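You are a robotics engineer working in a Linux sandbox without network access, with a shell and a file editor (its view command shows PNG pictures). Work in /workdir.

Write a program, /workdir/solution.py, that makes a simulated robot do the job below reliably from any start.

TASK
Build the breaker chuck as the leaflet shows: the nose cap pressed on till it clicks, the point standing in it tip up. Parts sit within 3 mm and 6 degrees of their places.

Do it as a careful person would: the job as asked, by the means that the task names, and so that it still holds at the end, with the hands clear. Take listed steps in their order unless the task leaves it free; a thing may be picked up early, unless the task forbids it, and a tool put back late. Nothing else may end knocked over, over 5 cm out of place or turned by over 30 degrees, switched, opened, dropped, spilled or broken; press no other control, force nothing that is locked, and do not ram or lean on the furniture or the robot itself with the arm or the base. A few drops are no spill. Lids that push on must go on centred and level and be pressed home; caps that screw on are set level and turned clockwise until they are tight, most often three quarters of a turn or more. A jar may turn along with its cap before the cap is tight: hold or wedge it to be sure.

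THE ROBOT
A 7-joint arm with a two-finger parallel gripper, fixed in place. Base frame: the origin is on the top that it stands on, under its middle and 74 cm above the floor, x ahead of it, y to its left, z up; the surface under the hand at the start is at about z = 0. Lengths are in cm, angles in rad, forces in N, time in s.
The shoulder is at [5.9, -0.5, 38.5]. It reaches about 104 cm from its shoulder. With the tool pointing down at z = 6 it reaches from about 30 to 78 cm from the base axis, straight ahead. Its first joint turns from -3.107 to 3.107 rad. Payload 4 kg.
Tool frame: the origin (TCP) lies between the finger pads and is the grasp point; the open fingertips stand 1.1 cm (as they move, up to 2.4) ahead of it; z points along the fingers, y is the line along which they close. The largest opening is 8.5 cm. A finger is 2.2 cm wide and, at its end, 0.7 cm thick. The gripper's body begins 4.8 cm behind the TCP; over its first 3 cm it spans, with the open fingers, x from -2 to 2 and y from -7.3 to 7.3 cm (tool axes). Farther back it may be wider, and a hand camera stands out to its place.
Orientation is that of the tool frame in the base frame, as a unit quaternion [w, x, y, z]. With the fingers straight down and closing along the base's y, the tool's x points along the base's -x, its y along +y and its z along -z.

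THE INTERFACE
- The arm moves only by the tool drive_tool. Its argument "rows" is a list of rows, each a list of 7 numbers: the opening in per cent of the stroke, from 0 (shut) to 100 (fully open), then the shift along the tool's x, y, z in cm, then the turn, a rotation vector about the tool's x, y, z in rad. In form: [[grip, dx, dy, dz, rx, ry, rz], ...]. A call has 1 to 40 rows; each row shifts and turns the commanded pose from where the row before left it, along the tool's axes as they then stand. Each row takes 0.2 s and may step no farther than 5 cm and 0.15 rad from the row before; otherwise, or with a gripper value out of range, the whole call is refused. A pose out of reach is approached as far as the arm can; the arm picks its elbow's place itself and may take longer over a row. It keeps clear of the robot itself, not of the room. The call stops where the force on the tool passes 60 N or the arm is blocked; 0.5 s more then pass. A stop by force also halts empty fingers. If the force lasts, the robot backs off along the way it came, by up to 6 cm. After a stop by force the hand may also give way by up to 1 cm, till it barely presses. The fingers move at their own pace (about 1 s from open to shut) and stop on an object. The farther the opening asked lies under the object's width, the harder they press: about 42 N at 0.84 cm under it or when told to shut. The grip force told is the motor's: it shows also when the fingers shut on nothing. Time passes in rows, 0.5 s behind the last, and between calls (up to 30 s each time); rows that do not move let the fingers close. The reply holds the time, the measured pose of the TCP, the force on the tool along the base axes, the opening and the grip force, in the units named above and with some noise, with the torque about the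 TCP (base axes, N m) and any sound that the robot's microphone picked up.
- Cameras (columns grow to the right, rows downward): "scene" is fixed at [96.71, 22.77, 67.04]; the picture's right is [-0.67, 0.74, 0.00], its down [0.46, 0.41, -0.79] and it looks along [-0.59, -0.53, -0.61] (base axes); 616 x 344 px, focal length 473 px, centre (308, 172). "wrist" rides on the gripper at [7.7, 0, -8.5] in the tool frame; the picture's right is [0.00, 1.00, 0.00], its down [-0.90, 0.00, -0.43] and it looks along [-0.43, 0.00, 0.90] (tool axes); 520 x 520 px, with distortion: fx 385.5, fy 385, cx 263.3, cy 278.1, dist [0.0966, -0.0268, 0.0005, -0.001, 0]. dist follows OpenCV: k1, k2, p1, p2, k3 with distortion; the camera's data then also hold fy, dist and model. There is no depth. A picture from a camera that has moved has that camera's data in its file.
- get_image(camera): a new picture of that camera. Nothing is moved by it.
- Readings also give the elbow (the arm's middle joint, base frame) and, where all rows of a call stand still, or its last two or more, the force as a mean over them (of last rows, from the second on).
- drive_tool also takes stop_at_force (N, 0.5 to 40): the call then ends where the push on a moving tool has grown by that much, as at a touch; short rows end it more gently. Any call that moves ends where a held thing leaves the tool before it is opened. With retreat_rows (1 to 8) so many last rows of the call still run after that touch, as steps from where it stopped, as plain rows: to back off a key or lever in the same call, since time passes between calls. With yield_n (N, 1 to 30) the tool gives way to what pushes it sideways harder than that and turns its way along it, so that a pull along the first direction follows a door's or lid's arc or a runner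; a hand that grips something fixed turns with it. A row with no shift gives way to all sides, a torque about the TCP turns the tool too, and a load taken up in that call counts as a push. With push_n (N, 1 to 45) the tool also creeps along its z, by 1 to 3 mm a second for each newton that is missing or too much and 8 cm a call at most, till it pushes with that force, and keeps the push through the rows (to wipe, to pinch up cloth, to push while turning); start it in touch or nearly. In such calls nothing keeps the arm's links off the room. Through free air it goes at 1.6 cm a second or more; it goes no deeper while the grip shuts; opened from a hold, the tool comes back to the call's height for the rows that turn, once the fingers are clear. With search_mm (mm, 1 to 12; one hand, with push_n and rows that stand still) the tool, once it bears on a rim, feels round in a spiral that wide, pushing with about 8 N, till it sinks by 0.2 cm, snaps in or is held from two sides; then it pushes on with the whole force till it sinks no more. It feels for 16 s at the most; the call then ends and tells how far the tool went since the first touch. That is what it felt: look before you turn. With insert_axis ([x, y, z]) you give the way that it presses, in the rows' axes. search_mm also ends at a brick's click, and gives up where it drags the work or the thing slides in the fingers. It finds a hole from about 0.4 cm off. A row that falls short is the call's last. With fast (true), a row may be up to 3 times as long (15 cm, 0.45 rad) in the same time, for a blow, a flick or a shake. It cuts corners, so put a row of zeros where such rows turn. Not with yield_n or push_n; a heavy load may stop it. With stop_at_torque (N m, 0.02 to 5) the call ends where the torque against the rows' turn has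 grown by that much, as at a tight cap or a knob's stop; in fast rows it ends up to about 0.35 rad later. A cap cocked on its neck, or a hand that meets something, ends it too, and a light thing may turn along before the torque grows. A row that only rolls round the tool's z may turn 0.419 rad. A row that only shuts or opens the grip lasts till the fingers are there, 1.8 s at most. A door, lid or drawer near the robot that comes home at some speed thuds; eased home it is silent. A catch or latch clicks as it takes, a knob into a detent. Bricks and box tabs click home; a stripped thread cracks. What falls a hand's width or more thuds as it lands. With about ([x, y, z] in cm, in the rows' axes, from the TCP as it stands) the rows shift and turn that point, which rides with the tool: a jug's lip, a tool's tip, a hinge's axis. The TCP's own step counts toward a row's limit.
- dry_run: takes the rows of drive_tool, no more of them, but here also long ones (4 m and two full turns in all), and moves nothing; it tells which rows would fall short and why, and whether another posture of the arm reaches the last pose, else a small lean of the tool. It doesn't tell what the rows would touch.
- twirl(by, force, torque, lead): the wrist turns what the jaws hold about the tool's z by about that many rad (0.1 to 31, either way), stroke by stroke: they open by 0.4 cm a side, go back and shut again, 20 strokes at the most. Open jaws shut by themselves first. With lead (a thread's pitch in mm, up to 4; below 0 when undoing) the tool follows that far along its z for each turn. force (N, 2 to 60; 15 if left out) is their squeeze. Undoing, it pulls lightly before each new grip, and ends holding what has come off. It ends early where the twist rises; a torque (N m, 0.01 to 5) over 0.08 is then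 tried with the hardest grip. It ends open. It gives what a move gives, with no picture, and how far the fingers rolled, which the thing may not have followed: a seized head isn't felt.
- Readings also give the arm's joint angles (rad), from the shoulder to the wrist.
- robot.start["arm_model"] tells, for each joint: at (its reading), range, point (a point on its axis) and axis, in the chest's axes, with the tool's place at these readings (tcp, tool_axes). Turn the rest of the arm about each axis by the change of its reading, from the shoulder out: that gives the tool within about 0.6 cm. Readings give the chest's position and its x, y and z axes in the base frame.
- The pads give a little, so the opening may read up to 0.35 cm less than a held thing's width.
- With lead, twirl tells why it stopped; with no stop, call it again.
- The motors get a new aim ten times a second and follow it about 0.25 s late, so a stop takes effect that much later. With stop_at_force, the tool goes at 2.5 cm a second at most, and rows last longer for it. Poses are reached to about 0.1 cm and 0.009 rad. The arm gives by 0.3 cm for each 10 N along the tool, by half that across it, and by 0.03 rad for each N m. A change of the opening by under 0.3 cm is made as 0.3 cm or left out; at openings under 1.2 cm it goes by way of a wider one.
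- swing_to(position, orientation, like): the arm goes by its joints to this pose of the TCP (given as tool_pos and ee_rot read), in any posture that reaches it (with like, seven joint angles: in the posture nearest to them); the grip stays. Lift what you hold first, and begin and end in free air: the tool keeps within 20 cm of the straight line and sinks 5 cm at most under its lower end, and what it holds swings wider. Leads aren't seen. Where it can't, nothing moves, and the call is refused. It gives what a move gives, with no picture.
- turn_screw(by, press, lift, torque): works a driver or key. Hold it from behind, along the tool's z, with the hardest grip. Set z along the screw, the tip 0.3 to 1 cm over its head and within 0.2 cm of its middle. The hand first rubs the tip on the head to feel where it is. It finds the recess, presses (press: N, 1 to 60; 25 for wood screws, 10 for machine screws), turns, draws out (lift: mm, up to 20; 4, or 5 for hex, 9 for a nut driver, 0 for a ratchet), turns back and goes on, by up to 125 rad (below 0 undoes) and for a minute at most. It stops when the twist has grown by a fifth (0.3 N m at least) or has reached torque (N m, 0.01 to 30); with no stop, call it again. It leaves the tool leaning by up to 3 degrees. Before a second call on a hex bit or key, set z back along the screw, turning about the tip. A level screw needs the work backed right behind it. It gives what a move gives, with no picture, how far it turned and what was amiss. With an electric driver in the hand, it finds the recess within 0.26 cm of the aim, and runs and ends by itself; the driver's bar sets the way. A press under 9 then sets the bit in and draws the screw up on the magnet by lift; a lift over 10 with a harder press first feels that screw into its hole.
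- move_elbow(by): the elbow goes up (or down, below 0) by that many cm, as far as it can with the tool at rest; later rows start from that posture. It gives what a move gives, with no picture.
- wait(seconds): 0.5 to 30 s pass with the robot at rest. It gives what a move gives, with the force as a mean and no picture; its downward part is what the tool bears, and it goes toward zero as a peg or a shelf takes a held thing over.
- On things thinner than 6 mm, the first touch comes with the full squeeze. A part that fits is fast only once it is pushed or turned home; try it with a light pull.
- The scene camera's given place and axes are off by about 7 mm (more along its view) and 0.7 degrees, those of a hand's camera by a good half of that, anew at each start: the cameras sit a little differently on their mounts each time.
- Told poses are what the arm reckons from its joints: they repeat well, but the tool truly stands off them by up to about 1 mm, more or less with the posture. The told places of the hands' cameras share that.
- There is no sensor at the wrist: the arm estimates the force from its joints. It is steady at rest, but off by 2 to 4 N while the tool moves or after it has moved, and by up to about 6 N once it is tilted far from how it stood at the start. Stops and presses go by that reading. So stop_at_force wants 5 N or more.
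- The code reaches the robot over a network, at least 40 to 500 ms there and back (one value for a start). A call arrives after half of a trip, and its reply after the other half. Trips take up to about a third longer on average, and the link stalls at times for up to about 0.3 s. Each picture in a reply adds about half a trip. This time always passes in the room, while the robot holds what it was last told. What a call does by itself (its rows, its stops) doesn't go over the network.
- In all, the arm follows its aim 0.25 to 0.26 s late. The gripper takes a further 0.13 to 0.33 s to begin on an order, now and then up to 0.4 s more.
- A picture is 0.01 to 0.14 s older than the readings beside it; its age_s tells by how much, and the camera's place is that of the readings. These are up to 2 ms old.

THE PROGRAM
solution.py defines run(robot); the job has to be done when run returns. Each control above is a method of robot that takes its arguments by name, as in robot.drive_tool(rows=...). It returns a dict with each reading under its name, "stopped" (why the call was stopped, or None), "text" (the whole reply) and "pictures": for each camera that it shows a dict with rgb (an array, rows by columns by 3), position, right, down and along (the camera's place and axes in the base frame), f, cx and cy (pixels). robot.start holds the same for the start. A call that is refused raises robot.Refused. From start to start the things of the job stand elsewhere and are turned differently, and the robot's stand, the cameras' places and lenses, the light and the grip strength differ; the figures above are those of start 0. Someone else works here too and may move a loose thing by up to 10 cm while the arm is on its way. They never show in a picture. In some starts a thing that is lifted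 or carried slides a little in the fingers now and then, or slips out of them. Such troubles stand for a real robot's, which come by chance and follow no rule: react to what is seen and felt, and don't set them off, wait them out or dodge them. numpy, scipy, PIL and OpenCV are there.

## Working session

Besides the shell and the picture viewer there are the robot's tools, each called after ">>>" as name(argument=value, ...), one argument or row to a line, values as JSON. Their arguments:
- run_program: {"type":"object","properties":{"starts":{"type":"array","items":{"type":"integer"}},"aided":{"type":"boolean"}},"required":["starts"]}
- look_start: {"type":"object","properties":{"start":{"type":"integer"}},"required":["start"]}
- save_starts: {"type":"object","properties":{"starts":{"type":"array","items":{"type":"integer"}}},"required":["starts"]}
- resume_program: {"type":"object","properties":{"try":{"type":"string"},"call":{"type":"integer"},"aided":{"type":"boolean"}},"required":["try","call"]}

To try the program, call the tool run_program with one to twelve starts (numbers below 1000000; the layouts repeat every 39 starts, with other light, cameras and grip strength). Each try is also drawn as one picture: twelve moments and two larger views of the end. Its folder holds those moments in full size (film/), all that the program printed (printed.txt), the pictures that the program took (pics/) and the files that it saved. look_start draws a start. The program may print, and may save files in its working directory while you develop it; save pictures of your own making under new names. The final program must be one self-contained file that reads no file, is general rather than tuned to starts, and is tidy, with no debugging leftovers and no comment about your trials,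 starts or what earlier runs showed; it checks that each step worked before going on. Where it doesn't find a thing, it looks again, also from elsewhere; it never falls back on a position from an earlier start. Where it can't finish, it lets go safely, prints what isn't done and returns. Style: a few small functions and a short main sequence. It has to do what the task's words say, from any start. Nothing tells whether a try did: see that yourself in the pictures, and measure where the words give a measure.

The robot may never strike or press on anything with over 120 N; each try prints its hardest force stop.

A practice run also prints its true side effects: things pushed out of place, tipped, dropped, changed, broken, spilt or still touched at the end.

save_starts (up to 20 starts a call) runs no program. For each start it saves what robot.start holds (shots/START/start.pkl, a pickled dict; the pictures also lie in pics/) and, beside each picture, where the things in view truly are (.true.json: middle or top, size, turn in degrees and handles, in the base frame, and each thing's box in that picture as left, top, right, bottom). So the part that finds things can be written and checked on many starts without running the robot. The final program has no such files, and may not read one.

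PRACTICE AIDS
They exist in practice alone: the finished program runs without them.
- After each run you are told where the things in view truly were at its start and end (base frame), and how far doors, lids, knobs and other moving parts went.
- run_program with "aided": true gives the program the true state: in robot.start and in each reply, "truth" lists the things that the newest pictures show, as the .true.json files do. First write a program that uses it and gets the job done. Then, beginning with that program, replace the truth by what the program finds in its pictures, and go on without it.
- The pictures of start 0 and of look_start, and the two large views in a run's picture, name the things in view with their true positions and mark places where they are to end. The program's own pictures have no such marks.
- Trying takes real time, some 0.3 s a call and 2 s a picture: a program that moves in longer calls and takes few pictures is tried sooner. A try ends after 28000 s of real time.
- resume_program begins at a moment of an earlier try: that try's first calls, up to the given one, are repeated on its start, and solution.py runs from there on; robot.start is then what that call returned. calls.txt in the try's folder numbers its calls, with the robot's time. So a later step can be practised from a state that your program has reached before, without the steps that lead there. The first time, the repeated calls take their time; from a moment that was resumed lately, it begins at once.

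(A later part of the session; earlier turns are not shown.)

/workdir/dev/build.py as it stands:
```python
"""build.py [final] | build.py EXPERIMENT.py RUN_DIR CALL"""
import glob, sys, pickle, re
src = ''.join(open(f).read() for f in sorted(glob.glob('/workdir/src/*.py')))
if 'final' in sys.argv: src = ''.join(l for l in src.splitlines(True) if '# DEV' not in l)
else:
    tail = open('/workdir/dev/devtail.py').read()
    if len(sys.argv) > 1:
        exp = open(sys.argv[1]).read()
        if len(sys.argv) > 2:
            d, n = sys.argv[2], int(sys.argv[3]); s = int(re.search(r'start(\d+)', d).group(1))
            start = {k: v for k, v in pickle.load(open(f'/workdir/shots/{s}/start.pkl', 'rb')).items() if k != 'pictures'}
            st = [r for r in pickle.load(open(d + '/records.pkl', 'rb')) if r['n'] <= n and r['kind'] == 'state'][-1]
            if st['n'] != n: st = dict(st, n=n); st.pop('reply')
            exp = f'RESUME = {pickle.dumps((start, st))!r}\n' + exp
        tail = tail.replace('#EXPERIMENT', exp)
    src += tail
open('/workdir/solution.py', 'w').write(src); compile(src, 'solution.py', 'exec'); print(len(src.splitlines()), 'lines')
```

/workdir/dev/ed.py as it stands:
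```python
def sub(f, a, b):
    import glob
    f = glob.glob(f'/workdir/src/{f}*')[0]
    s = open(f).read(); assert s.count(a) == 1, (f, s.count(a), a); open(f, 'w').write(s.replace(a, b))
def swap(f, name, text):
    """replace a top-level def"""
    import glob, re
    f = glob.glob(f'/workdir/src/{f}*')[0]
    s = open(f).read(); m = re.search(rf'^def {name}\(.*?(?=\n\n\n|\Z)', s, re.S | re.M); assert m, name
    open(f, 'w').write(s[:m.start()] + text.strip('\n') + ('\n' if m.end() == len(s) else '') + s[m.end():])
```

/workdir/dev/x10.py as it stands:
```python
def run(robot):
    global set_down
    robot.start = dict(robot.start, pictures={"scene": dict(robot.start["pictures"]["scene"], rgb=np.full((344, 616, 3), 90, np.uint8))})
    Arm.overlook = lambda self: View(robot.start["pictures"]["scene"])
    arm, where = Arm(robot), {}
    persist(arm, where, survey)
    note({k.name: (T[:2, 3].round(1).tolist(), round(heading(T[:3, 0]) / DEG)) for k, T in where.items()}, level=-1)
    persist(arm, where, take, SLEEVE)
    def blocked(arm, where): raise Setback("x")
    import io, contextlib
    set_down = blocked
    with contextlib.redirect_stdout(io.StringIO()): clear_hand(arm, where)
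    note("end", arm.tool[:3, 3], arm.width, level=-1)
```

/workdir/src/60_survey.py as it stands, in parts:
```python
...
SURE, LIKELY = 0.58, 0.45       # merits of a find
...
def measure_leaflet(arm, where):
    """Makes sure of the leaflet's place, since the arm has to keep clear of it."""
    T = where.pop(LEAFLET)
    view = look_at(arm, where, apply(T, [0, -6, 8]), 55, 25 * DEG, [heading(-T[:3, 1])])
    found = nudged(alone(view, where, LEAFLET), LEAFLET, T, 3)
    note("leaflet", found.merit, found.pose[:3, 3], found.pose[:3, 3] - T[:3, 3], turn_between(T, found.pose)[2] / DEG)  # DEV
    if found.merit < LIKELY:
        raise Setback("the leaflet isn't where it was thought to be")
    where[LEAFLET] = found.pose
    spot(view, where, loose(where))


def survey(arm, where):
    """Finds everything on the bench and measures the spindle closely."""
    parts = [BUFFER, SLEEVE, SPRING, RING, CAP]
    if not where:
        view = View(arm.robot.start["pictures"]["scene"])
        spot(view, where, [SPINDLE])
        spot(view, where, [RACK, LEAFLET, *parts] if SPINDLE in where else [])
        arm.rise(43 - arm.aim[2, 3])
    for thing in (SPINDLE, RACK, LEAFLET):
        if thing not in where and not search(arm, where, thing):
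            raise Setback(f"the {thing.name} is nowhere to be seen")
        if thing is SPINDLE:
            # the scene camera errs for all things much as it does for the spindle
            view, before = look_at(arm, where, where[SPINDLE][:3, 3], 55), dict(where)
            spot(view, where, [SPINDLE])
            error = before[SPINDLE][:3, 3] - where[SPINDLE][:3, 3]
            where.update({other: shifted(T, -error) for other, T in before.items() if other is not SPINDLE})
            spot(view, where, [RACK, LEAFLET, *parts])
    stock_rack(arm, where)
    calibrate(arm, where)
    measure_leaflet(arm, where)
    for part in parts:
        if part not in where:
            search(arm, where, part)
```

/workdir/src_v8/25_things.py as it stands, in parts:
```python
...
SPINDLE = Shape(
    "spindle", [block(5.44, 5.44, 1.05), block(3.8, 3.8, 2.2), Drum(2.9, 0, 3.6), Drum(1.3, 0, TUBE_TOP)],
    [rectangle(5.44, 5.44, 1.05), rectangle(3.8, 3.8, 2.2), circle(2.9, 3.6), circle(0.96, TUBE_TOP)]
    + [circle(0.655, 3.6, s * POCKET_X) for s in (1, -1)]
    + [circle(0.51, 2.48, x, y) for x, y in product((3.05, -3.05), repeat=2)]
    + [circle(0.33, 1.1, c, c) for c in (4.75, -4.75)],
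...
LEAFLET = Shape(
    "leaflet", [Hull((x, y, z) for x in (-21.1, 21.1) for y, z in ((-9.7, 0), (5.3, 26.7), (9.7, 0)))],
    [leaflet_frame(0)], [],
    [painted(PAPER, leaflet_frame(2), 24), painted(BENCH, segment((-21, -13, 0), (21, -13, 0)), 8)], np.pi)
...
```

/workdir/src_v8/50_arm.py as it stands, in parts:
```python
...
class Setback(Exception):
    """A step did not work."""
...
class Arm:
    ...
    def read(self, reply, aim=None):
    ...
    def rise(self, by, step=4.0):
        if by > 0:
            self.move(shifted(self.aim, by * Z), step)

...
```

```bash
cd /workdir; cat src/70_job.py
```

```text
# ---------------------------------------------------------------- choosing a grasp

ABOVE = 8.0     # height from which the hand looks at a part before it takes it


def grasp_pose(grip, tilt):
    """The tool's pose in the part's frame, with the camera towards x."""
    corner = 1.1 * (abs(np.cos(tilt)) + abs(np.sin(tilt)))
    pad = (grip.low + corner) * Z - np.sign(tilt) * max(corner - grip.bite, 0) * X
    return pose(pad) @ tool_turn(0, tilt) @ pose([0, grip.offset, 1.1 - fingertip(grip.width)])


def seats(arm, where, part):
    """The poses that the part may have in the chuck, and a cost for each."""
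    if part not in ROLLERS:
        return [(where[SPINDLE] @ pose(part.seat * Z, a * Z), 0) for a in YAWS]
    pockets = [where[SPINDLE] @ pose(turn=a * Z) @ pose([POCKET_X, 0, part.seat]) for a in (0, np.pi)]
    pockets.sort(key=lambda T: -np.linalg.norm(T[:3, 3] - arm.model.foot))
    taken = [where[other] for other in ROLLERS if other is not part and other in where]
    return [(T @ pose(turn=a * Z), 10 * i) for i, T in enumerate(pockets) for a in (0, np.pi)
            if all(apart(T, other) > 2 for other in taken)]


def best_seat(arm, where, held, posture=None):
    """The seat that the hand reaches best with the part held like this, and its cost."""
    part, grip = held.part, held.grip
    if grip.drop is None:
        return None, np.inf
    options, top = seats(arm, where, part), part.entry - part.seat
    cost = arm.model.cost(held.tool_at(np.array([T for T, _ in options])), [grip.drop + 0.1, top + 1, top + 5],
                          hand_balls(grip.width + 0.6), obstacles(where, part), posture)
    cost += [extra for _, extra in options]
    return options[cost.argmin()][0], cost.min()


def room_at(where, places):
    """How far each place is from the nearest thing."""
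    return np.min([shape.distance(apply(inv(T), places)) for shape, T in obstacles(where)], axis=0)


def roll_clear(arm, where, part):
    """Rolls a part that lies against something a little towards the open side, under the fingertips."""
    T, opening = where.pop(part), 1.5
    ways = np.array([level(heading(T[:3, 2]) + a) for a in (np.pi / 2, -np.pi / 2)])
    way = ways[room_at(where, part.middle(T) + 2 * ways).argmax()]
    top = part.middle(T) + (part.width / 2 + fingertip(opening)) * Z
    starts = list(product((0.7, 0.35, 0), heading(way) + np.array([0, np.pi])))
    tools = np.array([pose(top - back * way) @ tool_turn(yaw, 0) for back, yaw in starts])
    cost = arm.model.cost(tools, [0, ABOVE], hand_balls(opening), obstacles(where)) - [9 * back for back, _ in starts]
    note("roll", part.middle(T), way, cost)  # DEV
    if abs(T[2, 2]) < 0.5 and np.isfinite(cost.min()):
        tool, back = tools[cost.argmin()], starts[cost.argmin()][0]
        arm.grip(opening)
        arm.travel(shifted(tool, ABOVE * Z), where)
        arm.move(shifted(tool, -0.5 * Z), 0.2, force=6)
        arm.move(shifted(arm.aim, -0.1 * Z))
        arm.move(shifted(arm.aim, 2 * (back + 0.8) * way), 0.15)
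        note("rolled", arm.tool[:3, 3] - tool[:3, 3], arm.reply["ft_force"])  # DEV
        arm.rise(1, 0.2)


def plan_grasp(arm, where, part):
    """The best tool pose to take the part, and how it will be held. A hold that can't put it in comes last."""
    standing, plans = abs(where[part][2, 2]) > 0.5, []
    for grip, end in product(part.grips if standing else part.side_grips, (UPRIGHT, part.flip)):
        for tilt in np.array(grip.tilts) * DEG:
            grasp = part.frame(grip) @ grasp_pose(grip, tilt)
            tools = np.array([where[part] @ end @ pose(turn=a * Z) @ grasp for a in YAWS])
            tools = tools[(np.abs(tools[:, 2, 1]) < 0.1) & (tools[:, 2, 2] < -0.45)]
            if not len(tools):
                continue
            cost = arm.model.cost(tools, [0, 3, ABOVE], hand_balls(grip.width + grip.spare),
                                  obstacles(where, part), arm.joints)
            if part in ROLLERS and part in racked(where):
                cost += 5 * (1 - np.abs(tools[:, :3, 1] @ where[RACK][:3, 1]))
            if grip.offset and abs(where[part][2, 2]) < 0.98:
                cost += 25      # a ring that leans is better put down flat before it is taken by its wall
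            if np.isfinite(cost.min()):
                held = Held(part, grip, inv(grasp if part.two_way else end @ grasp))
                onward = min(best_seat(arm, where, held)[1], 30 + 12 * held.pose[2, 2])
                liking = (2 if tilt > 0 or not standing else 6) * abs(tilt - grip.tilts[0] * DEG)
                plans.append((cost.min() + onward + liking * (1 if standing else 0.2), tools[cost.argmin()], held))
                note("option", tilt / DEG, cost.min(), onward, level=2)  # DEV
    if not plans:
        roll_clear(arm, where, part)
        raise Setback(f"the fingers can't get round the {part.name}")
    best = min(plans, key=lambda plan: plan[0])  # DEV
    note("plan", part.name, where[part][:3, 3], "lean", lean(where[part]) / DEG, "cost", best[0], "tilt", (np.pi - lean(best[2].pose)) / DEG, "yaw", heading(-np.cross(best[1][:3, 1], Z)) / DEG)  # DEV
    return min(plans, key=lambda plan: plan[0])[1:]


# ---------------------------------------------------------------- taking a part

def racked(where):
    return [part for part in STEPS
            if part.in_rack and part in where and apart(where[part], where[RACK] @ pose(part.in_rack)) < 0.1]


def locate(view, where, part):
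    """Measures the part anew in a close picture. False if it isn't there or rests in another way."""
    stock = racked(where)
    spot(view, where, [other for other in loose(where) if other is not part])
    if part in stock:
        where[RACK] = fit(view.without([(p, where[p]) for p in stock]), RACK, where[RACK], [1.2, 1.2, 0, 0, 0, 0.06])
        where.update({p: where[RACK] @ pose(p.in_rack) for p in stock})
        note("rack", where[RACK][:3, 3], edge_match(view, RACK, where[RACK]), "part", edge_match(view, part, where[part]))  # DEV
        return edge_match(view, part, where[part]) > 0.2
    view, middle = alone(view, where, part), part.middle(where[part])
    as_known = shifted(where[part], -middle * [1, 1, 0])
    found, *rivals = [find(view, part, middle, 13, rest) for rest in [as_known, *part.rests]]
    found = best_of([found, nudged(view, part, where[part], 0.4)])
    note("close", part.name, found.merit, *([found.pose[:3, 3], lean(found.pose) / DEG] if found.merit else []), [f.merit for f in rivals])  # DEV
    where[part] = found.pose
    return found.merit > max(LIKELY - 0.05, best_of(rivals).merit - 0.12)


def hover(arm, where, part):
    """Brings the open hand over the part. Returns the tool's pose for the grasp, and how it will hold."""
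    if part not in where and not search(arm, where, part):
        # the search leaves out the part's own seat, so that is the next place to look
        where[part] = seats(arm, where, part)[0][0]
        raise Setback(f"the {part.name} is nowhere to be seen")
    for looks in range(5):
        tool, held = plan_grasp(arm, where, part)
        opening, over = min(held.grip.width + held.grip.spare, STROKE), shifted(tool, ABOVE * Z)
        if arm.opening != opening:
            arm.grip(opening)
        if looks and apart(over, arm.aim) < 1 and np.linalg.norm(turn_between(over, arm.aim)) < 0.3:
            return tool, held
        arm.travel(over, where)
        if not locate(arm.look(), where, part):
            break
    del where[part]
    raise Setback(f"the {part.name} isn't where it was thought to be")


def sight_between_fingers(arm, held):
    """Makes sure that the part is still there, and learns how far along its line of sight the camera errs."""
    view, part = arm.look(), held.part
    T = arm.tool @ held.pose
    ray = unit(apply(T, part.height * Z) - view.eye)
    pivot = pose(T[:3, 3], Rotation.align_vectors([ray, arm.tool[:3, 1]], [Z, Y], [1e3, 1])[0].as_matrix())
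    F = fit(view, part, T, [0.2, 0.3, 0.4, 0, 0, 0], pivot)
    note("between", (F[:3, 3] - T[:3, 3]) @ pivot[:3, :3], edge_match(view, part, F), truth(arm, part))  # DEV
    if edge_match(view, part, F) < 0.2:
        raise Setback(f"the {part.name} isn't between the fingers")
    held.bias = (F[:3, 3] - T[:3, 3]) @ ray * ray @ arm.tool[:3, :3]


def take(arm, where, part):
    """Grips the part and lifts it."""
    tool, held = hover(arm, where, part)
    arm.move(shifted(tool, (ABOVE - 1) * Z))
    reached = arm.move(shifted(tool, 1.5 * Z), 0.5, force=10) and arm.move(tool, 0.25, force=8)
    if part not in racked(where):
        del where[part]
    if not reached:
        short = arm.tool[2, 3] - tool[2, 3]
        if short > 0.8:
            raise Setback(f"the fingers met something at the {part.name}")
        held.pose = inv(shifted(tool, short * Z)) @ tool @ held.pose
    if not part.in_rack:
        sight_between_fingers(arm, held)
    arm.grip(held.grip.width - held.grip.squeeze)
    note("gripped", arm.width, arm.reply["grip_force"], "off", (inv(tool) @ arm.tool)[:3, 3])  # DEV
    if arm.width < held.grip.width - 0.5 and held.grip.squeeze == 1:
        where.pop(part, None)
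        raise Setback(f"the fingers missed the {part.name}")
    arm.held = held
    arm.rise(3, 0.6)
    arm.rise(ABOVE - 3, 2)
    watch(arm)
    where.pop(part, None)


def watch(arm):
    """Makes sure that the part is in the hand, and follows it if it has slid or turned. Returns the picture."""
    view, held = arm.look(), arm.held
    part, grip = held.part, held.grip
    flat = min(arm.width / part.width, 1) if part in (BUFFER, CAP) and grip.width == part.width else 1
    shape = copy(part)
    shape.edges = [edge * np.tile([1, flat, 1], 2) for edge in part.edges]
    T, y = arm.tool @ shifted(held.pose, held.bias), arm.tool[:3, 1]
    pivot = pose(apply(arm.tool, (fingertip(grip.width) - 1.1) * Z),
                 Rotation.align_vectors([y, (T @ part.frame(grip))[:3, 2]], [Y, Z])[0].as_matrix())
    play = np.array([0.07, 0.06, 0.04, 0.003, 0.01, 0]) + 0.04 * bool(grip.offset) * np.r_[0, 0, 0, 1, 1, 0]
    slips = [(0, 0), (0.07, [0, 0, 1.6, 0, 0, 0])] + [(0.15, [0.25, 0, 0.3, 0, 0.21, 0])] * (not part.in_rack)
    fits = [(doubt, fit(view, shape, T, play + slip, pivot)) for doubt, slip in slips[:1 if grip.endwise else 3]]
    found = max((Find(edge_match(view, shape, F) - doubt, F) for doubt, F in fits), key=lambda f: f.merit)
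    record("hand", part=part.name, hold=held.pose, bias=held.bias, tool=arm.tool, mount=arm.mount, width=arm.width)  # DEV
    D = inv(pivot) @ found.pose @ inv(T) @ pivot  # DEV
    note("in hand", D[:3, 3], turn_between(np.eye(4), D)[1] / DEG, [edge_match(view, shape, F) for _, F in fits], "w", arm.width, arm.reply["grip_force"], truth(arm, part), "SLID" * int(found.pose is not fits[0][1]))  # DEV
    if (found.merit < 0.25) if grip.squeeze < 1 else (arm.width < grip.width - 0.5):
        arm.held = None
    if not arm.held or found.merit < 0.15:
        raise Setback(f"the {part.name} isn't where it should be in the hand")
    held.pose = shifted(inv(arm.tool) @ found.pose, -held.bias)
    if grip.offset:
        # the finger in its bore centres the ring, and that finger's tip limits how far down it can be brought
        held.pose[[0, 2], 3] = 0, fingertip(grip.width) + grip.low
    return view


def free_places(arm, where):
    """Handy spots on the bench with room round them, the best first."""
    spots = np.array([arm.model.foot + r * level(a * DEG) for r in (45, 52, 59, 66) for a in range(-60, 91, 6)])
    far = np.linalg.norm(spots - where[SPINDLE][:3, 3], axis=1)
    return spots[np.argsort(far + 5 * np.maximum(12 - room_at(where, spots + Z), 0))[:6]]


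def set_down(arm, where):
    """Puts a held part on a free spot: upright if the hand can (the point in its rack), else on its side."""
    if not arm.held:
        return
    where.pop(arm.held.part, None)
    held, spots = arm.held, free_places(arm, where)
    part, opening = held.part, held.grip.release
    rests = [(spot, UPRIGHT, 0) for spot in ([apply(where[RACK], part.in_rack)] if part is POINT else spots)]
    rests += [(spot, part.tipped(90) @ pose(turn=a * Z), 20) for spot in spots for a in (0, np.pi)]
    places = np.array([pose(spot, a * Z) @ rest for spot, rest, _ in rests for a in YAWS])
    cost = arm.model.cost(held.tool_at(places), [0.2, 3, ABOVE], hand_balls(opening), obstacles(where), arm.joints)
    cost += np.repeat([extra + 0.1 * i for i, (_, _, extra) in enumerate(rests)], len(YAWS))
    cost += 2 * (places[:, :3, 2] * unit(places[:, :3, 3] - arm.model.foot)).sum(1)
    if not np.isfinite(cost.min()):
        raise Setback(f"there is no room to put the {part.name} down")
    place = places[cost.argmin()]
    note("set down", place[:3, 3], lean(place) / DEG, cost.min())  # DEV
    arm.travel(shifted(held.tool_at(place), 6 * Z), where)
    arm.move(shifted(held.tool_at(place), -0.05 * Z), 0.15, force=7)
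    arm.let_go(opening)
    if held.grip.offset:
        # the bench strips off a ring that clings to the finger in its bore
        arm.move(shifted(arm.aim, -0.3 * Z), 0.1)
    where[part] = place
    arm.rise(ABOVE + part.height - held.grip.low, 2)


# ---------------------------------------------------------------- putting it in

def line_up(arm, where, seat):
    """Brings the held part just over its rim. Returns the tool's pose for the seat."""
    held = arm.held
    over = (held.part.entry - held.part.seat + 0.6) * Z
    tool = held.tool_at(seat)
    for _ in range(3):
        arm.move(shifted(tool, over), 1.0, force=10)
        view = watch(arm)
        hidden = [(part, T) for part, T in {**where, held.part: arm.tool @ held.pose}.items() if part in STEPS]
        spindle = fit(view.without(hidden, rim=3), SPINDLE, where[SPINDLE], [0.1, 0.1, 0.05, 0.002, 0.002, 0.002])
        # this picture and the survey count alike
        place = (seat[:3, 3] + apply(spindle @ inv(where[SPINDLE]), seat[:3, 3] + over) - over) / 2
        tool = held.tool_at(pose(place, seat[:3, :3]))
        note("line up", place + over - (arm.tool @ held.pose)[:3, 3], "spindle", spindle[:3, 3] - where[SPINDLE][:3, 3], "aim off", arm.tool[:3, 3] - arm.aim[:3, 3], turn_between(arm.aim, arm.tool) / DEG)  # DEV
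        if apart(shifted(tool, over), arm.aim) < 0.35:
            arm.move(shifted(tool, over), 0.2)
            return tool
    raise Setback(f"the {held.part.name} can't be lined up")


def push_home(arm, tool):
    """Goes down to the tool pose unless something bears. Returns how far short of it the tool ends."""
    for force in (7, 10):
        through = arm.move(shifted(tool, -0.1 * Z), 0.2, force=force)
        note("push", arm.tool[:3, 3] - tool[:3, 3], arm.reply["ft_force"], arm.width, through)  # DEV
        if through or arm.tool[2, 3] - tool[2, 3] < 0.15:
            break
    return arm.tool[2, 3] - tool[2, 3]


def work_in(arm, where, seat):
    """Lowers the held part into its seat. If it catches on the rim, tries again a little to one side."""
    part, grip = arm.held.part, arm.held.grip
    depth = part.entry - part.seat - grip.drop
    well_in, nudge = min(depth - 0.3, 0.7 * depth, 2), np.zeros(3)
    for tries in range(5):
        short = push_home(arm, shifted(line_up(arm, where, shifted(seat, nudge)), grip.drop * Z))
        if short < (well_in if tries else min(well_in, 0.3)):
            return
        if short > well_in:
            nudge = 0.09 * level(2.4 * tries)
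    raise Setback(f"the {part.name} doesn't go in")


def put_in(arm, where, seat):
    """Carries the held part to its seat, lowers it in and lets go. A roller comes in from the side."""
    held = arm.held
    part, grip = held.part, held.grip
    over = (part.entry - part.seat + 0.6) * Z
    aside = (seat[:3, 3] - where[SPINDLE][:3, 3]) * [1, 1, 0] / POCKET_X
    arm.travel(shifted(held.tool_at(seat), over + aside + (9.5 if part in ROLLERS else 3.5) * Z), where)
    watch(arm)
    where[part] = seat
    if part in ROLLERS and not arm.move(shifted(held.tool_at(seat), over + aside + Z), force=12):
        raise Setback("the hand met something at the spindle")
    work_in(arm, where, seat)
    arm.let_go(grip.release)
    arm.move(shifted(arm.aim, 2 * Z + 0.7 * aside), 0.7)
    arm.rise(max(TUBE_TOP + 1, part.seat + part.height) + 3 - arm.aim[2, 3] + fingertip(arm.width))


def shows_seated(view, where, part, seat):
    """Whether the picture shows the part's upper edges at this seat, and no better higher up."""
    shape = copy(part)
    shape.edges = [edge for edge in part.edges if edge[0, 2] > 0.3]
    shape.distance = lambda P: np.minimum(part.distance(P), SPINDLE.distance(apply(inv(where[SPINDLE]) @ seat, P)))
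    shifts = grid([0.1, 0.1, 0.8], [0.05] * 3) + 0.7 * Z
    support = view.support(placed(seen(view, shape, seat), seat @ poses(np.c_[shifts, 0 * shifts])))
    here, higher = support[shifts[:, 2] < 0.22].max(), support[shifts[:, 2] > 0.42].max()
    note("check", part.name, here, [higher])  # DEV
    # the bare end of the tube has edges much like the cap's
    return here > max(0.47 if part is CAP else 0.4, higher - 0.05)


def press(arm, where, part, force, turns):
    """Presses a ring down the spindle with both fingertips, once for each of these turns of the hand."""
    opening, clear = 2.0 if part is CAP else 3.1, TUBE_TOP + 1.5 - part.seat
    top = pose(where[SPINDLE][:3, 3] + (part.seat + part.height + fingertip(opening)) * Z)
    arm.grip(opening)
    for turn in turns:
        tools = np.array([top @ tool_turn(a, 0) for a in flanking(where[SPINDLE], turn * DEG)])
        cost = arm.model.cost(tools, [0, clear], hand_balls(opening), obstacles(where, SPINDLE, *STEPS), arm.joints)
        tool = tools[cost.argmin()]
        arm.travel(shifted(tool, (clear + 2) * Z), where)
        arm.move(shifted(tool, clear * Z), 1.0, force=10)
        arm.move(shifted(tool, -0.04 * force * Z), 0.12, force=force)
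        note("press", part.name, part.seat + arm.tool[2, 3] - tool[2, 3], arm.reply["ft_force"], arm.width, arm.heard, truth(arm, part))  # DEV
        arm.move(shifted(tool, (clear + 2) * Z), 1.0)


def is_seated(arm, where, part):
    """Whether the part is seen in its seat, looking aslant from up to three sides. If not, it counts as lost.

    A ring that isn't seen there at once may hang on the tube, and is pressed down from two directions.
    """
    for turn in (0, 0.6, -0.6):
        view = look_at(arm, where, part.middle(where[part]), 20 + part.seat + part.height / 2,
                       50 * DEG, flanking(where[SPINDLE], turn))
        record("check", part=part.name, where={k.name: v for k, v in where.items()}, tool=arm.tool, mount=arm.mount, width=arm.width, seat=where[part]); note(truth(arm, part))  # DEV
        if shows_seated(view, where, part, where[part]):
            return True
        if turn == 0 and not part.in_rack:
            press(arm, where, part, 12, (0, 90))
    del where[part]
    return False


def press_cap(arm, where):
    """Presses the cap on until it clicks."""
    for force, turn in ((22, 0), (30, 90), (38, 45)):
        press(arm, where, CAP, force, [turn])
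        if "snap" in arm.heard or "click" in arm.heard:
            return
    raise Setback("the nose cap doesn't click")


# ---------------------------------------------------------------- the job

def back_off(arm):
    """After a setback: finds out whether the hand still holds anything, and lifts it into free air."""
    if arm.held:
        with suppress(Setback):
            arm.grip(arm.opening)
        with suppress(Setback):
            watch(arm)
    lowest = arm.aim @ (arm.held.pose if arm.held else pose(fingertip(arm.width) * Z))
    with suppress(Setback):
        arm.rise(TUBE_TOP + 4 - lowest[2, 3], 1.5)


def persist(arm, where, step, *what):
    """Does a step, anew after each setback."""
    for tries_left in reversed(range(10)):
        try:
            return step(arm, where, *what)
        except Setback as setback:
            note("SETBACK", setback, *[truth(arm, p) for p in what], level=-1)  # DEV
            state(arm, where, "setback " + " ".join(p.name for p in what))  # DEV
            back_off(arm)
            if not tries_left:
                raise
            print(f"Trying again: {setback}.")


def install(arm, where, part):
    """Gets the part into its seat from wherever it is, by way of the bench if it needs another grip."""
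    for _ in range(5):
        set_down(arm, where)
        at_spindle = part in where and np.linalg.norm((where[part] - where[SPINDLE])[:2, 3]) < 3
        if at_spindle and is_seated(arm, where, part):
            return
        state(arm, where, part.name)  # DEV
        take(arm, where, part)
        seat, cost = best_seat(arm, where, arm.held, arm.joints)
        slid_to_tip = part is POINT and arm.width < POINT.width - 0.15
        if np.isfinite(cost) and not slid_to_tip:
            put_in(arm, where, seat)
    raise Setback(f"the {part.name} won't stay in its seat")


def clear_hand(arm, where):
    """Leaves the hand empty and in free air. With no way to a free spot, a part goes down right where it is."""
    with suppress(Setback):
        persist(arm, where, set_down)
    with suppress(Setback):
        if arm.held:
            arm.move(shifted(arm.aim, -(arm.aim @ arm.held.pose)[2, 3] * Z), 0.5, force=7)
            arm.let_go(arm.held.grip.release)
        arm.rise(ABOVE, 2)


def run(robot):
    arm, where, to_do = Arm(robot), {}, list(STEPS)
    try:
        persist(arm, where, survey)
        while to_do:
            arm.heard = ""
            persist(arm, where, install, to_do[0])
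            if to_do[0] is CAP:
                persist(arm, where, press_cap)
            to_do.pop(0)
        print("The chuck is built.")
    except (Setback, robot.Refused) as setback:
        print(f"Stopped: {setback}. Not done: {', '.join(part.name for part in to_do)}.")
    clear_hand(arm, where)
```

```bash
cd /workdir; cat > /tmp/e.py <<'EOF'
exec(open('/workdir/dev/ed.py').read())
sub('60', '''    T = where.pop(LEAFLET)
    view = look_at''', '''    T = where[LEAFLET]
    view = look_at''')
sub('60', '''    if found.merit < LIKELY:
        raise Setback("the leaflet isn't where''', '''    if found.merit < LIKELY:
        del where[LEAFLET]
        raise Setback("the leaflet isn't where''')
sub('60', '''if SPINDLE in where else [])
        arm.rise(43 - arm.aim[2, 3])
''', '''if SPINDLE in where else [])
    arm.rise(43 - arm.aim[2, 3])
''')
EOF
python /tmp/e.py; cat dev/devtail.py | head -60; python dev/build.py dev/x10.py
```

```text
def lean(T):
    return np.arccos(np.clip(T[2, 2], -1, 1))


def wrap(angle):
    return (angle + np.pi) % (2 * np.pi) - np.pi


np.set_printoptions(precision=2, suppress=True, linewidth=250)
_N = [0]; _LOG = []; ECHO = False
def note(*a, level=0):
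    s = ' '.join(str(round(float(x), 2) if isinstance(x, (float, np.floating)) else np.array(x) if isinstance(x, list) and x and isinstance(x[0], (float, np.floating)) else x) for x in a)
    if level <= 1: _LOG.append(f'[{_N[0]}] {s}')
    if level < 0 or ECHO and level < 1: print(f'[{_N[0]}] {s}', flush=True)
_T = [[]]; _R = []
def record(kind, **kw): _R.append(dict(kind=kind, n=_N[0], truth=_T[0], **kw))
def state(arm, where, label):
    record('state', label=label, where={k.name: v.copy() for k, v in where.items()}, mount=arm.mount, opening=arm.opening, aim=arm.aim, tool=arm.tool, width=arm.width, reply={k: v for k, v in arm.reply.items() if k not in ('pictures', 'truth')})
def truth(arm, part):
    key = {'point': 'breaker point'}.get(part.name, ' '.join(part.name.split()[-2:]))
    ts = [t for t in _T[0] if key in t['name']]
    if not ts: return ''
    t = min(ts, key=lambda t: np.linalg.norm(np.array(t['centre']) - arm.tool[:3, 3]))
    return f"TRUE {t['centre']} tilt {t['tilt']} in tool {apply(inv(arm.tool), t['centre'])}"
class _Spy:
    def __init__(s, r): s.r = r; s.start = r.start; s.Refused = r.Refused
    def __getattr__(s, k):
        def f(**kw):
            o = getattr(s.r, k)(**kw); _N[0] += 1
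            if 'truth' in o: _T[0] = o['truth']
            if o.get('heard'): note('HEARD', o['heard'])
            if o.get('stopped'): note('STOP', o['stopped'][:110], level=1)
            return o
        return f
def resumed(robot):
    import pickle
    start, st = pickle.loads(RESUME)
    _N[0] = st['n']; robot.start = start
    arm = Arm(robot); arm.mount, arm.opening = st['mount'], st.get('opening', st['width'])
    arm.read(st['reply'], st['aim']) if 'reply' in st else arm.read(robot.wait(seconds=.5))
    things = {t.name: t for t in [SPINDLE, RACK, LEAFLET, *STEPS]}
    return arm, {things[k]: v for k, v in st['where'].items()}, st
#EXPERIMENT
_run = run
def run(robot):
    import traceback, time, pickle
    t = time.process_time()
    try: _run(_Spy(robot))
    except Exception: note(traceback.format_exc(), level=-1)
    pickle.dump(_R, open('records.pkl', 'wb')); open('log.txt', 'w').write('\n'.join(_LOG) + '\n')
    print('calls', _N[0], 'cpu', round(time.process_time() - t))
1593 lines
```

>>> run_program(
  starts=[203,0,169,20,33,8],
)

```text
start 203: the program ran to its end; ended at 113 s after 61 calls; force stops 0; side effects: none; picture: runs/043_start203/film.png
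truly, at the start (base frame, cm): locking ring middle [63.3, -7.5, 1.1], turned 93.0 degrees; coil spring middle [54.0, -15.2, 1.2], turned -111.0 degrees; buffer ring middle [70.7, -13.3, 0.6], turned -28.0 degrees; grip sleeve middle [45.0, -11.3, 2.0], turned -16.0 degrees; short breaker point middle [32.3, 17.1, 8.4], turned -36.0 degrees; rubber nose cap middle [38.6, 0.7, 0.9], turned 123.0 degrees
truly, at the end (base frame, cm): locking ring middle [63.3, -7.5, 1.1], turned 93.0 degrees; coil spring middle [54.0, -15.2, 1.2], turned -111.0 degrees; buffer ring middle [70.7, -13.3, 0.6], turned -28.0 degrees; grip sleeve middle [45.0, -11.3, 2.0], turned -16.0 degrees; short breaker point middle [32.3, 17.1, 8.4], turned -36.0 degrees; rubber nose cap middle [38.6, 0.7, 0.9], turned 123.0 degrees; chuck leaflet middle [58.4, 27.3, 13.3], turned -49.0 degrees
[25] {'spindle': ([48.9, 0.1], -36), 'rack': ([36.0, 14.5], -36), 'leaflet': ([57.9, 27.3], -50), 'buffer ring': ([70.6, -13.3], 0), 'grip sleeve': ([45.2, -11.3], 0), 'coil spring': ([53.7, -14.8], 0), 'locking ring': ([63.0, -7.2], 0), 'nose cap': ([38.6, 1.1], 0), 'first locking roller': ([39.5, 11.9], -36), 'second locking roller': ([36.1, 14.4], -36), 'point': ([32.5, 17.1], -36)}
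[61] end [ 45.19 -11.19  12.24] 6.84
calls 61 cpu 19

start 0: the program ran to its end; ended at 177 s after 79 calls; force stops 0; side effects: none; picture: runs/043_start0/film.png
truly, at the start (base frame, cm): locking roller middle [69.7, -20.6, 3.4], turned -171.0 degrees; locking roller middle [65.5, -21.3, 3.4], turned -171.0 degrees; locking ring middle [48.7, -32.3, 1.1], turned -19.0 degrees; coil spring middle [18.8, -28.6, 1.2], turned -153.0 degrees; buffer ring middle [28.8, -37.9, 0.6], turned -36.0 degrees; grip sleeve middle [27.1, -14.5, 2.0], turned -75.0 degrees; short breaker point middle [74.2, -19.9, 8.4], turned -171.0 degrees; rubber nose cap middle [29.3, -28.2, 0.9], turned -6.0 degrees; chuck leaflet middle [55.5, -51.1, 13.3], turned -171.0 degrees
truly, at the end (base frame, cm): locking roller middle [69.7, -20.6, 3.4], turned -171.0 degrees; locking roller middle [65.5, -21.3, 3.4], turned -171.0 degrees; locking ring middle [48.7, -32.3, 1.1], turned -19.0 degrees; coil spring middle [18.8, -28.6, 1.2], turned -153.0 degrees; buffer ring middle [28.8, -37.9, 0.6], turned -36.0 degrees; grip sleeve middle [27.1, -14.4, 2.0], turned -75.0 degrees; short breaker point middle [74.2, -19.9, 8.4], turned -171.0 degrees; rubber nose cap middle [29.3, -28.2, 0.9], turned -6.0 degrees
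[42] {'spindle': ([50.4, -19.5], 9), 'rack': ([69.4, -21.0], -171), 'leaflet': ([44.2, -52.9], -171), 'buffer ring': ([28.8, -37.8], 0), 'grip sleeve': ([27.0, -14.6], 0), 'locking ring': ([48.6, -32.2], 0), 'first locking roller': ([65.1, -21.7], -171), 'second locking roller': ([69.2, -21.0], -171), 'point': ([73.7, -20.3], -171), 'coil spring': ([18.8, -28.6], 0), 'nose cap': ([29.2, -28.3], 0)}
[79] end [ 27.13 -14.5   12.36] 6.92
calls 79 cpu 34

start 169: the program ran to its end; ended at 216 s after 90 calls; force stops 0; side effects: none; picture: runs/043_start169/film.png
truly, at the start (base frame, cm): locking roller middle [20.6, 69.7, 3.4], turned -81.0 degrees; locking roller middle [21.3, 65.5, 3.4], turned -81.0 degrees; locking ring middle [5.8, 37.5, 1.1], turned -8.0 degrees; coil spring middle [27.3, 43.5, 1.2], turned -146.0 degrees; buffer ring middle [42.4, 22.4, 0.6], turned 129.0 degrees; grip sleeve middle [25.3, 33.6, 2.0], turned -33.0 degrees; short breaker point middle [19.9, 74.2, 8.4], turned -81.0 degrees; rubber nose cap middle [28.6, 60.0, 0.9], turned -56.0 degrees
truly, at the end (base frame, cm): locking roller middle [20.6, 69.7, 3.4], turned -81.0 degrees; locking roller middle [21.3, 65.5, 3.4], turned -81.0 degrees; locking ring middle [5.8, 37.5, 1.1], turned -8.0 degrees; coil spring middle [27.3, 43.5, 1.2], turned -146.0 degrees; buffer ring middle [42.4, 22.4, 0.6], turned 129.0 degrees; grip sleeve middle [25.3, 33.6, 2.0], turned -33.0 degrees; short breaker point middle [19.9, 74.2, 8.4], turned -81.0 degrees; rubber nose cap middle [28.6, 60.0, 0.9], turned -56.0 degrees; chuck leaflet middle [49.4, 62.1, 13.3], turned -79.0 degrees
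[47] {'spindle': ([19.6, 50.4], 99), 'rack': ([20.5, 70.0], -80), 'leaflet': ([49.6, 62.1], -79), 'grip sleeve': ([25.0, 33.7], 0), 'coil spring': ([27.4, 43.5], 0), 'locking ring': ([5.6, 37.4], 0), 'nose cap': ([28.2, 60.0], 0), 'first locking roller': ([21.2, 65.7], -80), 'second locking roller': ([20.5, 69.8], -80), 'point': ([19.7, 74.2], -80), 'buffer ring': ([42.3, 22.3], 0)}
[90] end [25.61 33.5  12.21] 6.85
calls 90 cpu 38

start 20: the program ran to its end; ended at 152 s after 75 calls; force stops 0; side effects: none; picture: runs/043_start20/film.png
truly, at the start (base frame, cm): locking roller middle [40.3, 25.6, 3.4], turned 9.0 degrees; locking roller middle [44.5, 26.3, 3.4], turned 9.0 degrees; locking ring middle [72.5, 18.9, 1.1], turned 18.0 degrees; coil spring middle [70.3, 31.5, 1.2], turned -172.0 degrees; buffer ring middle [78.3, 35.9, 0.6], turned 70.0 degrees; grip sleeve middle [61.6, 39.0, 2.0], turned 89.0 degrees; short breaker point middle [35.8, 24.9, 8.4], turned 9.0 degrees; rubber nose cap middle [48.8, 36.5, 0.9], turned 13.0 degrees
truly, at the end (base frame, cm): locking roller middle [40.3, 25.6, 3.4], turned 9.0 degrees; locking roller middle [44.5, 26.3, 3.4], turned 9.0 degrees; locking ring middle [72.5, 18.9, 1.1], turned 18.0 degrees; coil spring middle [70.3, 31.5, 1.2], turned -172.0 degrees; buffer ring middle [78.3, 35.9, 0.6], turned 70.0 degrees; grip sleeve middle [61.6, 39.0, 2.0], turned 89.0 degrees; short breaker point middle [35.8, 24.9, 8.4], turned 9.0 degrees; rubber nose cap middle [48.8, 36.5, 0.9], turned 13.0 degrees; chuck leaflet middle [55.4, 56.0, 13.3], turned 8.0 degrees
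[34] {'spindle': ([59.5, 24.7], 9), 'rack': ([40.0, 25.4], 9), 'buffer ring': ([77.9, 35.9], 0), 'grip sleeve': ([61.3, 39.1], 0), 'coil spring': ([70.0, 31.7], 0), 'locking ring': ([72.1, 19.1], 0), 'nose cap': ([48.6, 36.7], 0), 'leaflet': ([55.5, 55.9], 6), 'first locking roller': ([44.4, 26.0], 9), 'second locking roller': ([40.2, 25.4], 9), 'point': ([35.7, 24.7], 9)}
[75] end [61.39 39.38 12.13] 6.84
calls 75 cpu 29

start 33: the program ran to its end; ended at 117 s after 63 calls; force stops 0; side effects: none; picture: runs/043_start33/film.png
truly, at the start (base frame, cm): locking roller middle [40.3, 25.6, 3.4], turned 9.0 degrees; locking ring middle [67.7, 37.1, 1.1], turned -72.0 degrees; coil spring middle [50.4, 23.9, 1.2], turned -107.0 degrees; buffer ring middle [43.6, 34.8, 0.6], turned 163.0 degrees; grip sleeve middle [88.9, 28.1, 2.0], turned -24.0 degrees; short breaker point middle [35.8, 24.9, 8.4], turned 9.0 degrees; rubber nose cap middle [58.6, 7.3, 0.9], turned 44.0 degrees; circuit board middle [-5.4, 28.5, 0.7], turned 12.0 degrees
truly, at the end (base frame, cm): locking ring middle [67.7, 37.1, 1.1], turned -72.0 degrees; buffer ring middle [43.6, 34.8, 0.6], turned 163.0 degrees; grip sleeve middle [88.9, 28.1, 2.0], turned -24.0 degrees; rubber nose cap middle [58.6, 7.3, 0.9], turned 44.0 degrees; chuck leaflet middle [60.5, 55.4, 13.3], turned 3.0 degrees
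[23] {'spindle': ([59.6, 24.6], 9), 'rack': ([40.1, 25.3], 9), 'leaflet': ([60.4, 55.4], 3), 'buffer ring': ([43.6, 34.8], 0), 'grip sleeve': ([88.8, 28.2], 0), 'coil spring': ([50.4, 23.9], 0), 'locking ring': ([67.7, 37.0], 0), 'nose cap': ([58.2, 7.2], 0), 'first locking roller': ([44.4, 26.0], 9), 'second locking roller': ([40.3, 25.3], 9), 'point': ([35.8, 24.6], 9)}
[63] end [88.46 27.53 11.92] 6.85
calls 63 cpu 19

start 8: the program ran to its end; ended at 130 s after 66 calls; force stops 0; side effects: none; picture: runs/043_start8/film.png
truly, at the start (base frame, cm): locking roller middle [36.0, 14.4, 3.4], turned -36.0 degrees; locking roller middle [39.4, 11.9, 3.4], turned -36.0 degrees; locking ring middle [63.3, -7.5, 1.1], turned 93.0 degrees; coil spring middle [54.0, -15.2, 1.2], turned -111.0 degrees; buffer ring middle [70.7, -13.3, 0.6], turned -28.0 degrees; grip sleeve middle [45.0, -11.3, 2.0], turned -16.0 degrees; short breaker point middle [32.3, 17.1, 8.4], turned -36.0 degrees; rubber nose cap middle [38.6, 0.8, 0.9], turned 123.0 degrees
truly, at the end (base frame, cm): locking ring middle [63.3, -7.5, 1.1], turned 93.0 degrees; coil spring middle [54.0, -15.2, 1.2], turned -111.0 degrees; buffer ring middle [70.7, -13.3, 0.6], turned -28.0 degrees; grip sleeve middle [45.1, -11.3, 2.0], turned -16.0 degrees; short breaker point middle [32.3, 17.1, 8.4], turned -36.0 degrees; rubber nose cap middle [38.6, 0.8, 0.9], turned 123.0 degrees; chuck leaflet middle [58.4, 27.3, 13.3], turned -49.0 degrees
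[25] {'spindle': ([48.8, -0.1], -36), 'rack': ([35.5, 14.7], -36), 'leaflet': ([58.3, 27.3], -49), 'buffer ring': ([70.7, -13.0], 0), 'grip sleeve': ([45.1, -10.9], 0), 'coil spring': ([54.2, -15.2], 0), 'locking ring': ([63.4, -7.4], 0), 'nose cap': ([38.8, 0.6], 0), 'first locking roller': ([39.1, 12.1], -36), 'second locking roller': ([35.7, 14.6], -36), 'point': ([32.0, 17.3], -36)}
[66] end [ 45.11 -11.18  12.17] 6.84
calls 66 cpu 19
```

```bash
cd /workdir; grep -n -i "leaflet\|SETBACK\|look" runs/043_start0/log.txt | head -50; grep -n -i "leaflet" src/*.py | head -40; grep -h "] leaflet" runs/043_*/log.txt
```

```text
2:[1] look [ 47.69 -26.     0.  ] [-30.  15.   1.] 0.29
5:[4] look [ 50.22 -19.09  -0.  ] [-30.  25.   1.] 0.13
9:[7] spot leaflet 0.61 [ 44.08 -52.02  -0.  ] 0.0
15:[7] look [ 69.37 -19.82   6.  ] [90.  5.  1.] 0.25
18:[10] look [ 50.16 -18.87   4.  ] [-30.  15.   1.] 0.26
21:[13] look [ 50.16 -18.87   4.  ] [-120.   -5.    1.] 0.22
24:[15] look [ 50.16 -18.87   4.  ] [-30. -15.   1.] 0.08
27:[18] look [ 50.16 -18.87   4.  ] [75. -5.  1.] 0.22
32:[21] look [ 43.12 -46.09   8.  ] [90. -5.  1.] 0.31
34:[23] leaflet 0.5 [ 44.19 -52.92  -0.  ] [ 0.11 -0.91 -0.  ] -0.23
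37:[23] look [ 43.04 -26.65   0.  ] [-30.  15.   1.] 0.25
42:[26] look [ 18.94 -28.57   1.2 ] [-135.   -5.    1.] 0.57
44:[28] look [ 18.94 -28.57   1.2 ] [ 15. -15.   1.] 0.56
47:[31] look [ 23.79 -27.24   0.  ] [-135.   25.    1.] 0.37
53:[35] look [ 29.19 -28.19   0.85] [-75.  -5.   1.] 0.05
55:[38] look [ 29.19 -28.19   0.85] [90.  5.  1.] 0.47
58:[42] {'spindle': ([50.4, -19.5], 9), 'rack': ([69.4, -21.0], -171), 'leaflet': ([44.2, -52.9], -171), 'buffer ring': ([28.8, -37.8], 0), 'grip sleeve': ([27.0, -14.6], 0), 'locking ring': ([48.6, -32.2], 0), 'first locking roller': ([65.1, -21.7], -171), 'second locking roller': ([69.2, -21.0], -171), 'point': ([73.7, -20.3], -171), 'coil spring': ([18.8, -28.6], 0), 'nose cap': ([29.2, -28.3], 0)}
66:[55] SETBACK x
68:[58] SETBACK x
70:[60] SETBACK x
72:[62] SETBACK x
74:[64] SETBACK x
76:[66] SETBACK x
78:[68] SETBACK x
80:[70] SETBACK x
82:[72] SETBACK x
84:[74] SETBACK x
src/25_things.py:25:def leaflet_frame(inset):
src/25_things.py:30:LEAFLET = Shape(
src/25_things.py:31:    "leaflet", [Hull((x, y, z) for x in (-21.1, 21.1) for y, z in ((-9.7, 0), (5.3, 26.7), (9.7, 0)))],
src/25_things.py:32:    [leaflet_frame(0)], [],
src/25_things.py:33:    [painted(PAPER, leaflet_frame(2), 24), painted(BENCH, segment((-21, -13, 0), (21, -13, 0)), 8)], np.pi)
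src/50_arm.py:32:    if RACK not in where or LEAFLET not in where:
src/50_arm.py:34:    behind = apply(inv(where[RACK]), where[LEAFLET][:3, 3])[1] > 0
src/60_survey.py:34:    but = [thing, UNSEEN] + [RACK] * (thing in (*ROLLERS, POINT)) + [WALL] * (thing is LEAFLET)
src/60_survey.py:176:def measure_leaflet(arm, where):
src/60_survey.py:177:    """Makes sure of the leaflet's place, since the arm has to keep clear of it."""
src/60_survey.py:178:    T = where[LEAFLET]
src/60_survey.py:180:    found = nudged(alone(view, where, LEAFLET), LEAFLET, T, 3)
src/60_survey.py:181:    note("leaflet", found.merit, found.pose[:3, 3], found.pose[:3, 3] - T[:3, 3], turn_between(T, found.pose)[2] / DEG)  # DEV
src/60_survey.py:183:        del where[LEAFLET]
src/60_survey.py:184:        raise Setback("the leaflet isn't where it was thought to be")
src/60_survey.py:185:    where[LEAFLET] = found.pose
src/60_survey.py:195:        spot(view, where, [RACK, LEAFLET, *parts] if SPINDLE in where else [])
src/60_survey.py:197:    for thing in (SPINDLE, RACK, LEAFLET):
src/60_survey.py:206:            spot(view, where, [RACK, LEAFLET, *parts])
src/60_survey.py:209:    measure_leaflet(arm, where)
[23] leaflet 0.5 [ 44.19 -52.92  -0.  ] [ 0.11 -0.91 -0.  ] -0.23
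[24] leaflet 0.74 [49.57 62.11 -0.  ] [-0.06 -0.09 -0.  ] 0.21
[34] leaflet 0.58 [55.51 55.88 -0.  ] [-0.03  0.08 -0.  ] -0.94
[25] leaflet 0.74 [57.85 27.35  0.  ] [-0.5  0.1  0. ] -0.59
[23] leaflet 0.85 [60.45 55.35 -0.  ] [ 0.05 -0.37 -0.  ] 0.22
[25] leaflet 0.7 [58.32 27.32 -0.  ] [ 0.07 -0.38 -0.  ] 0.24
```

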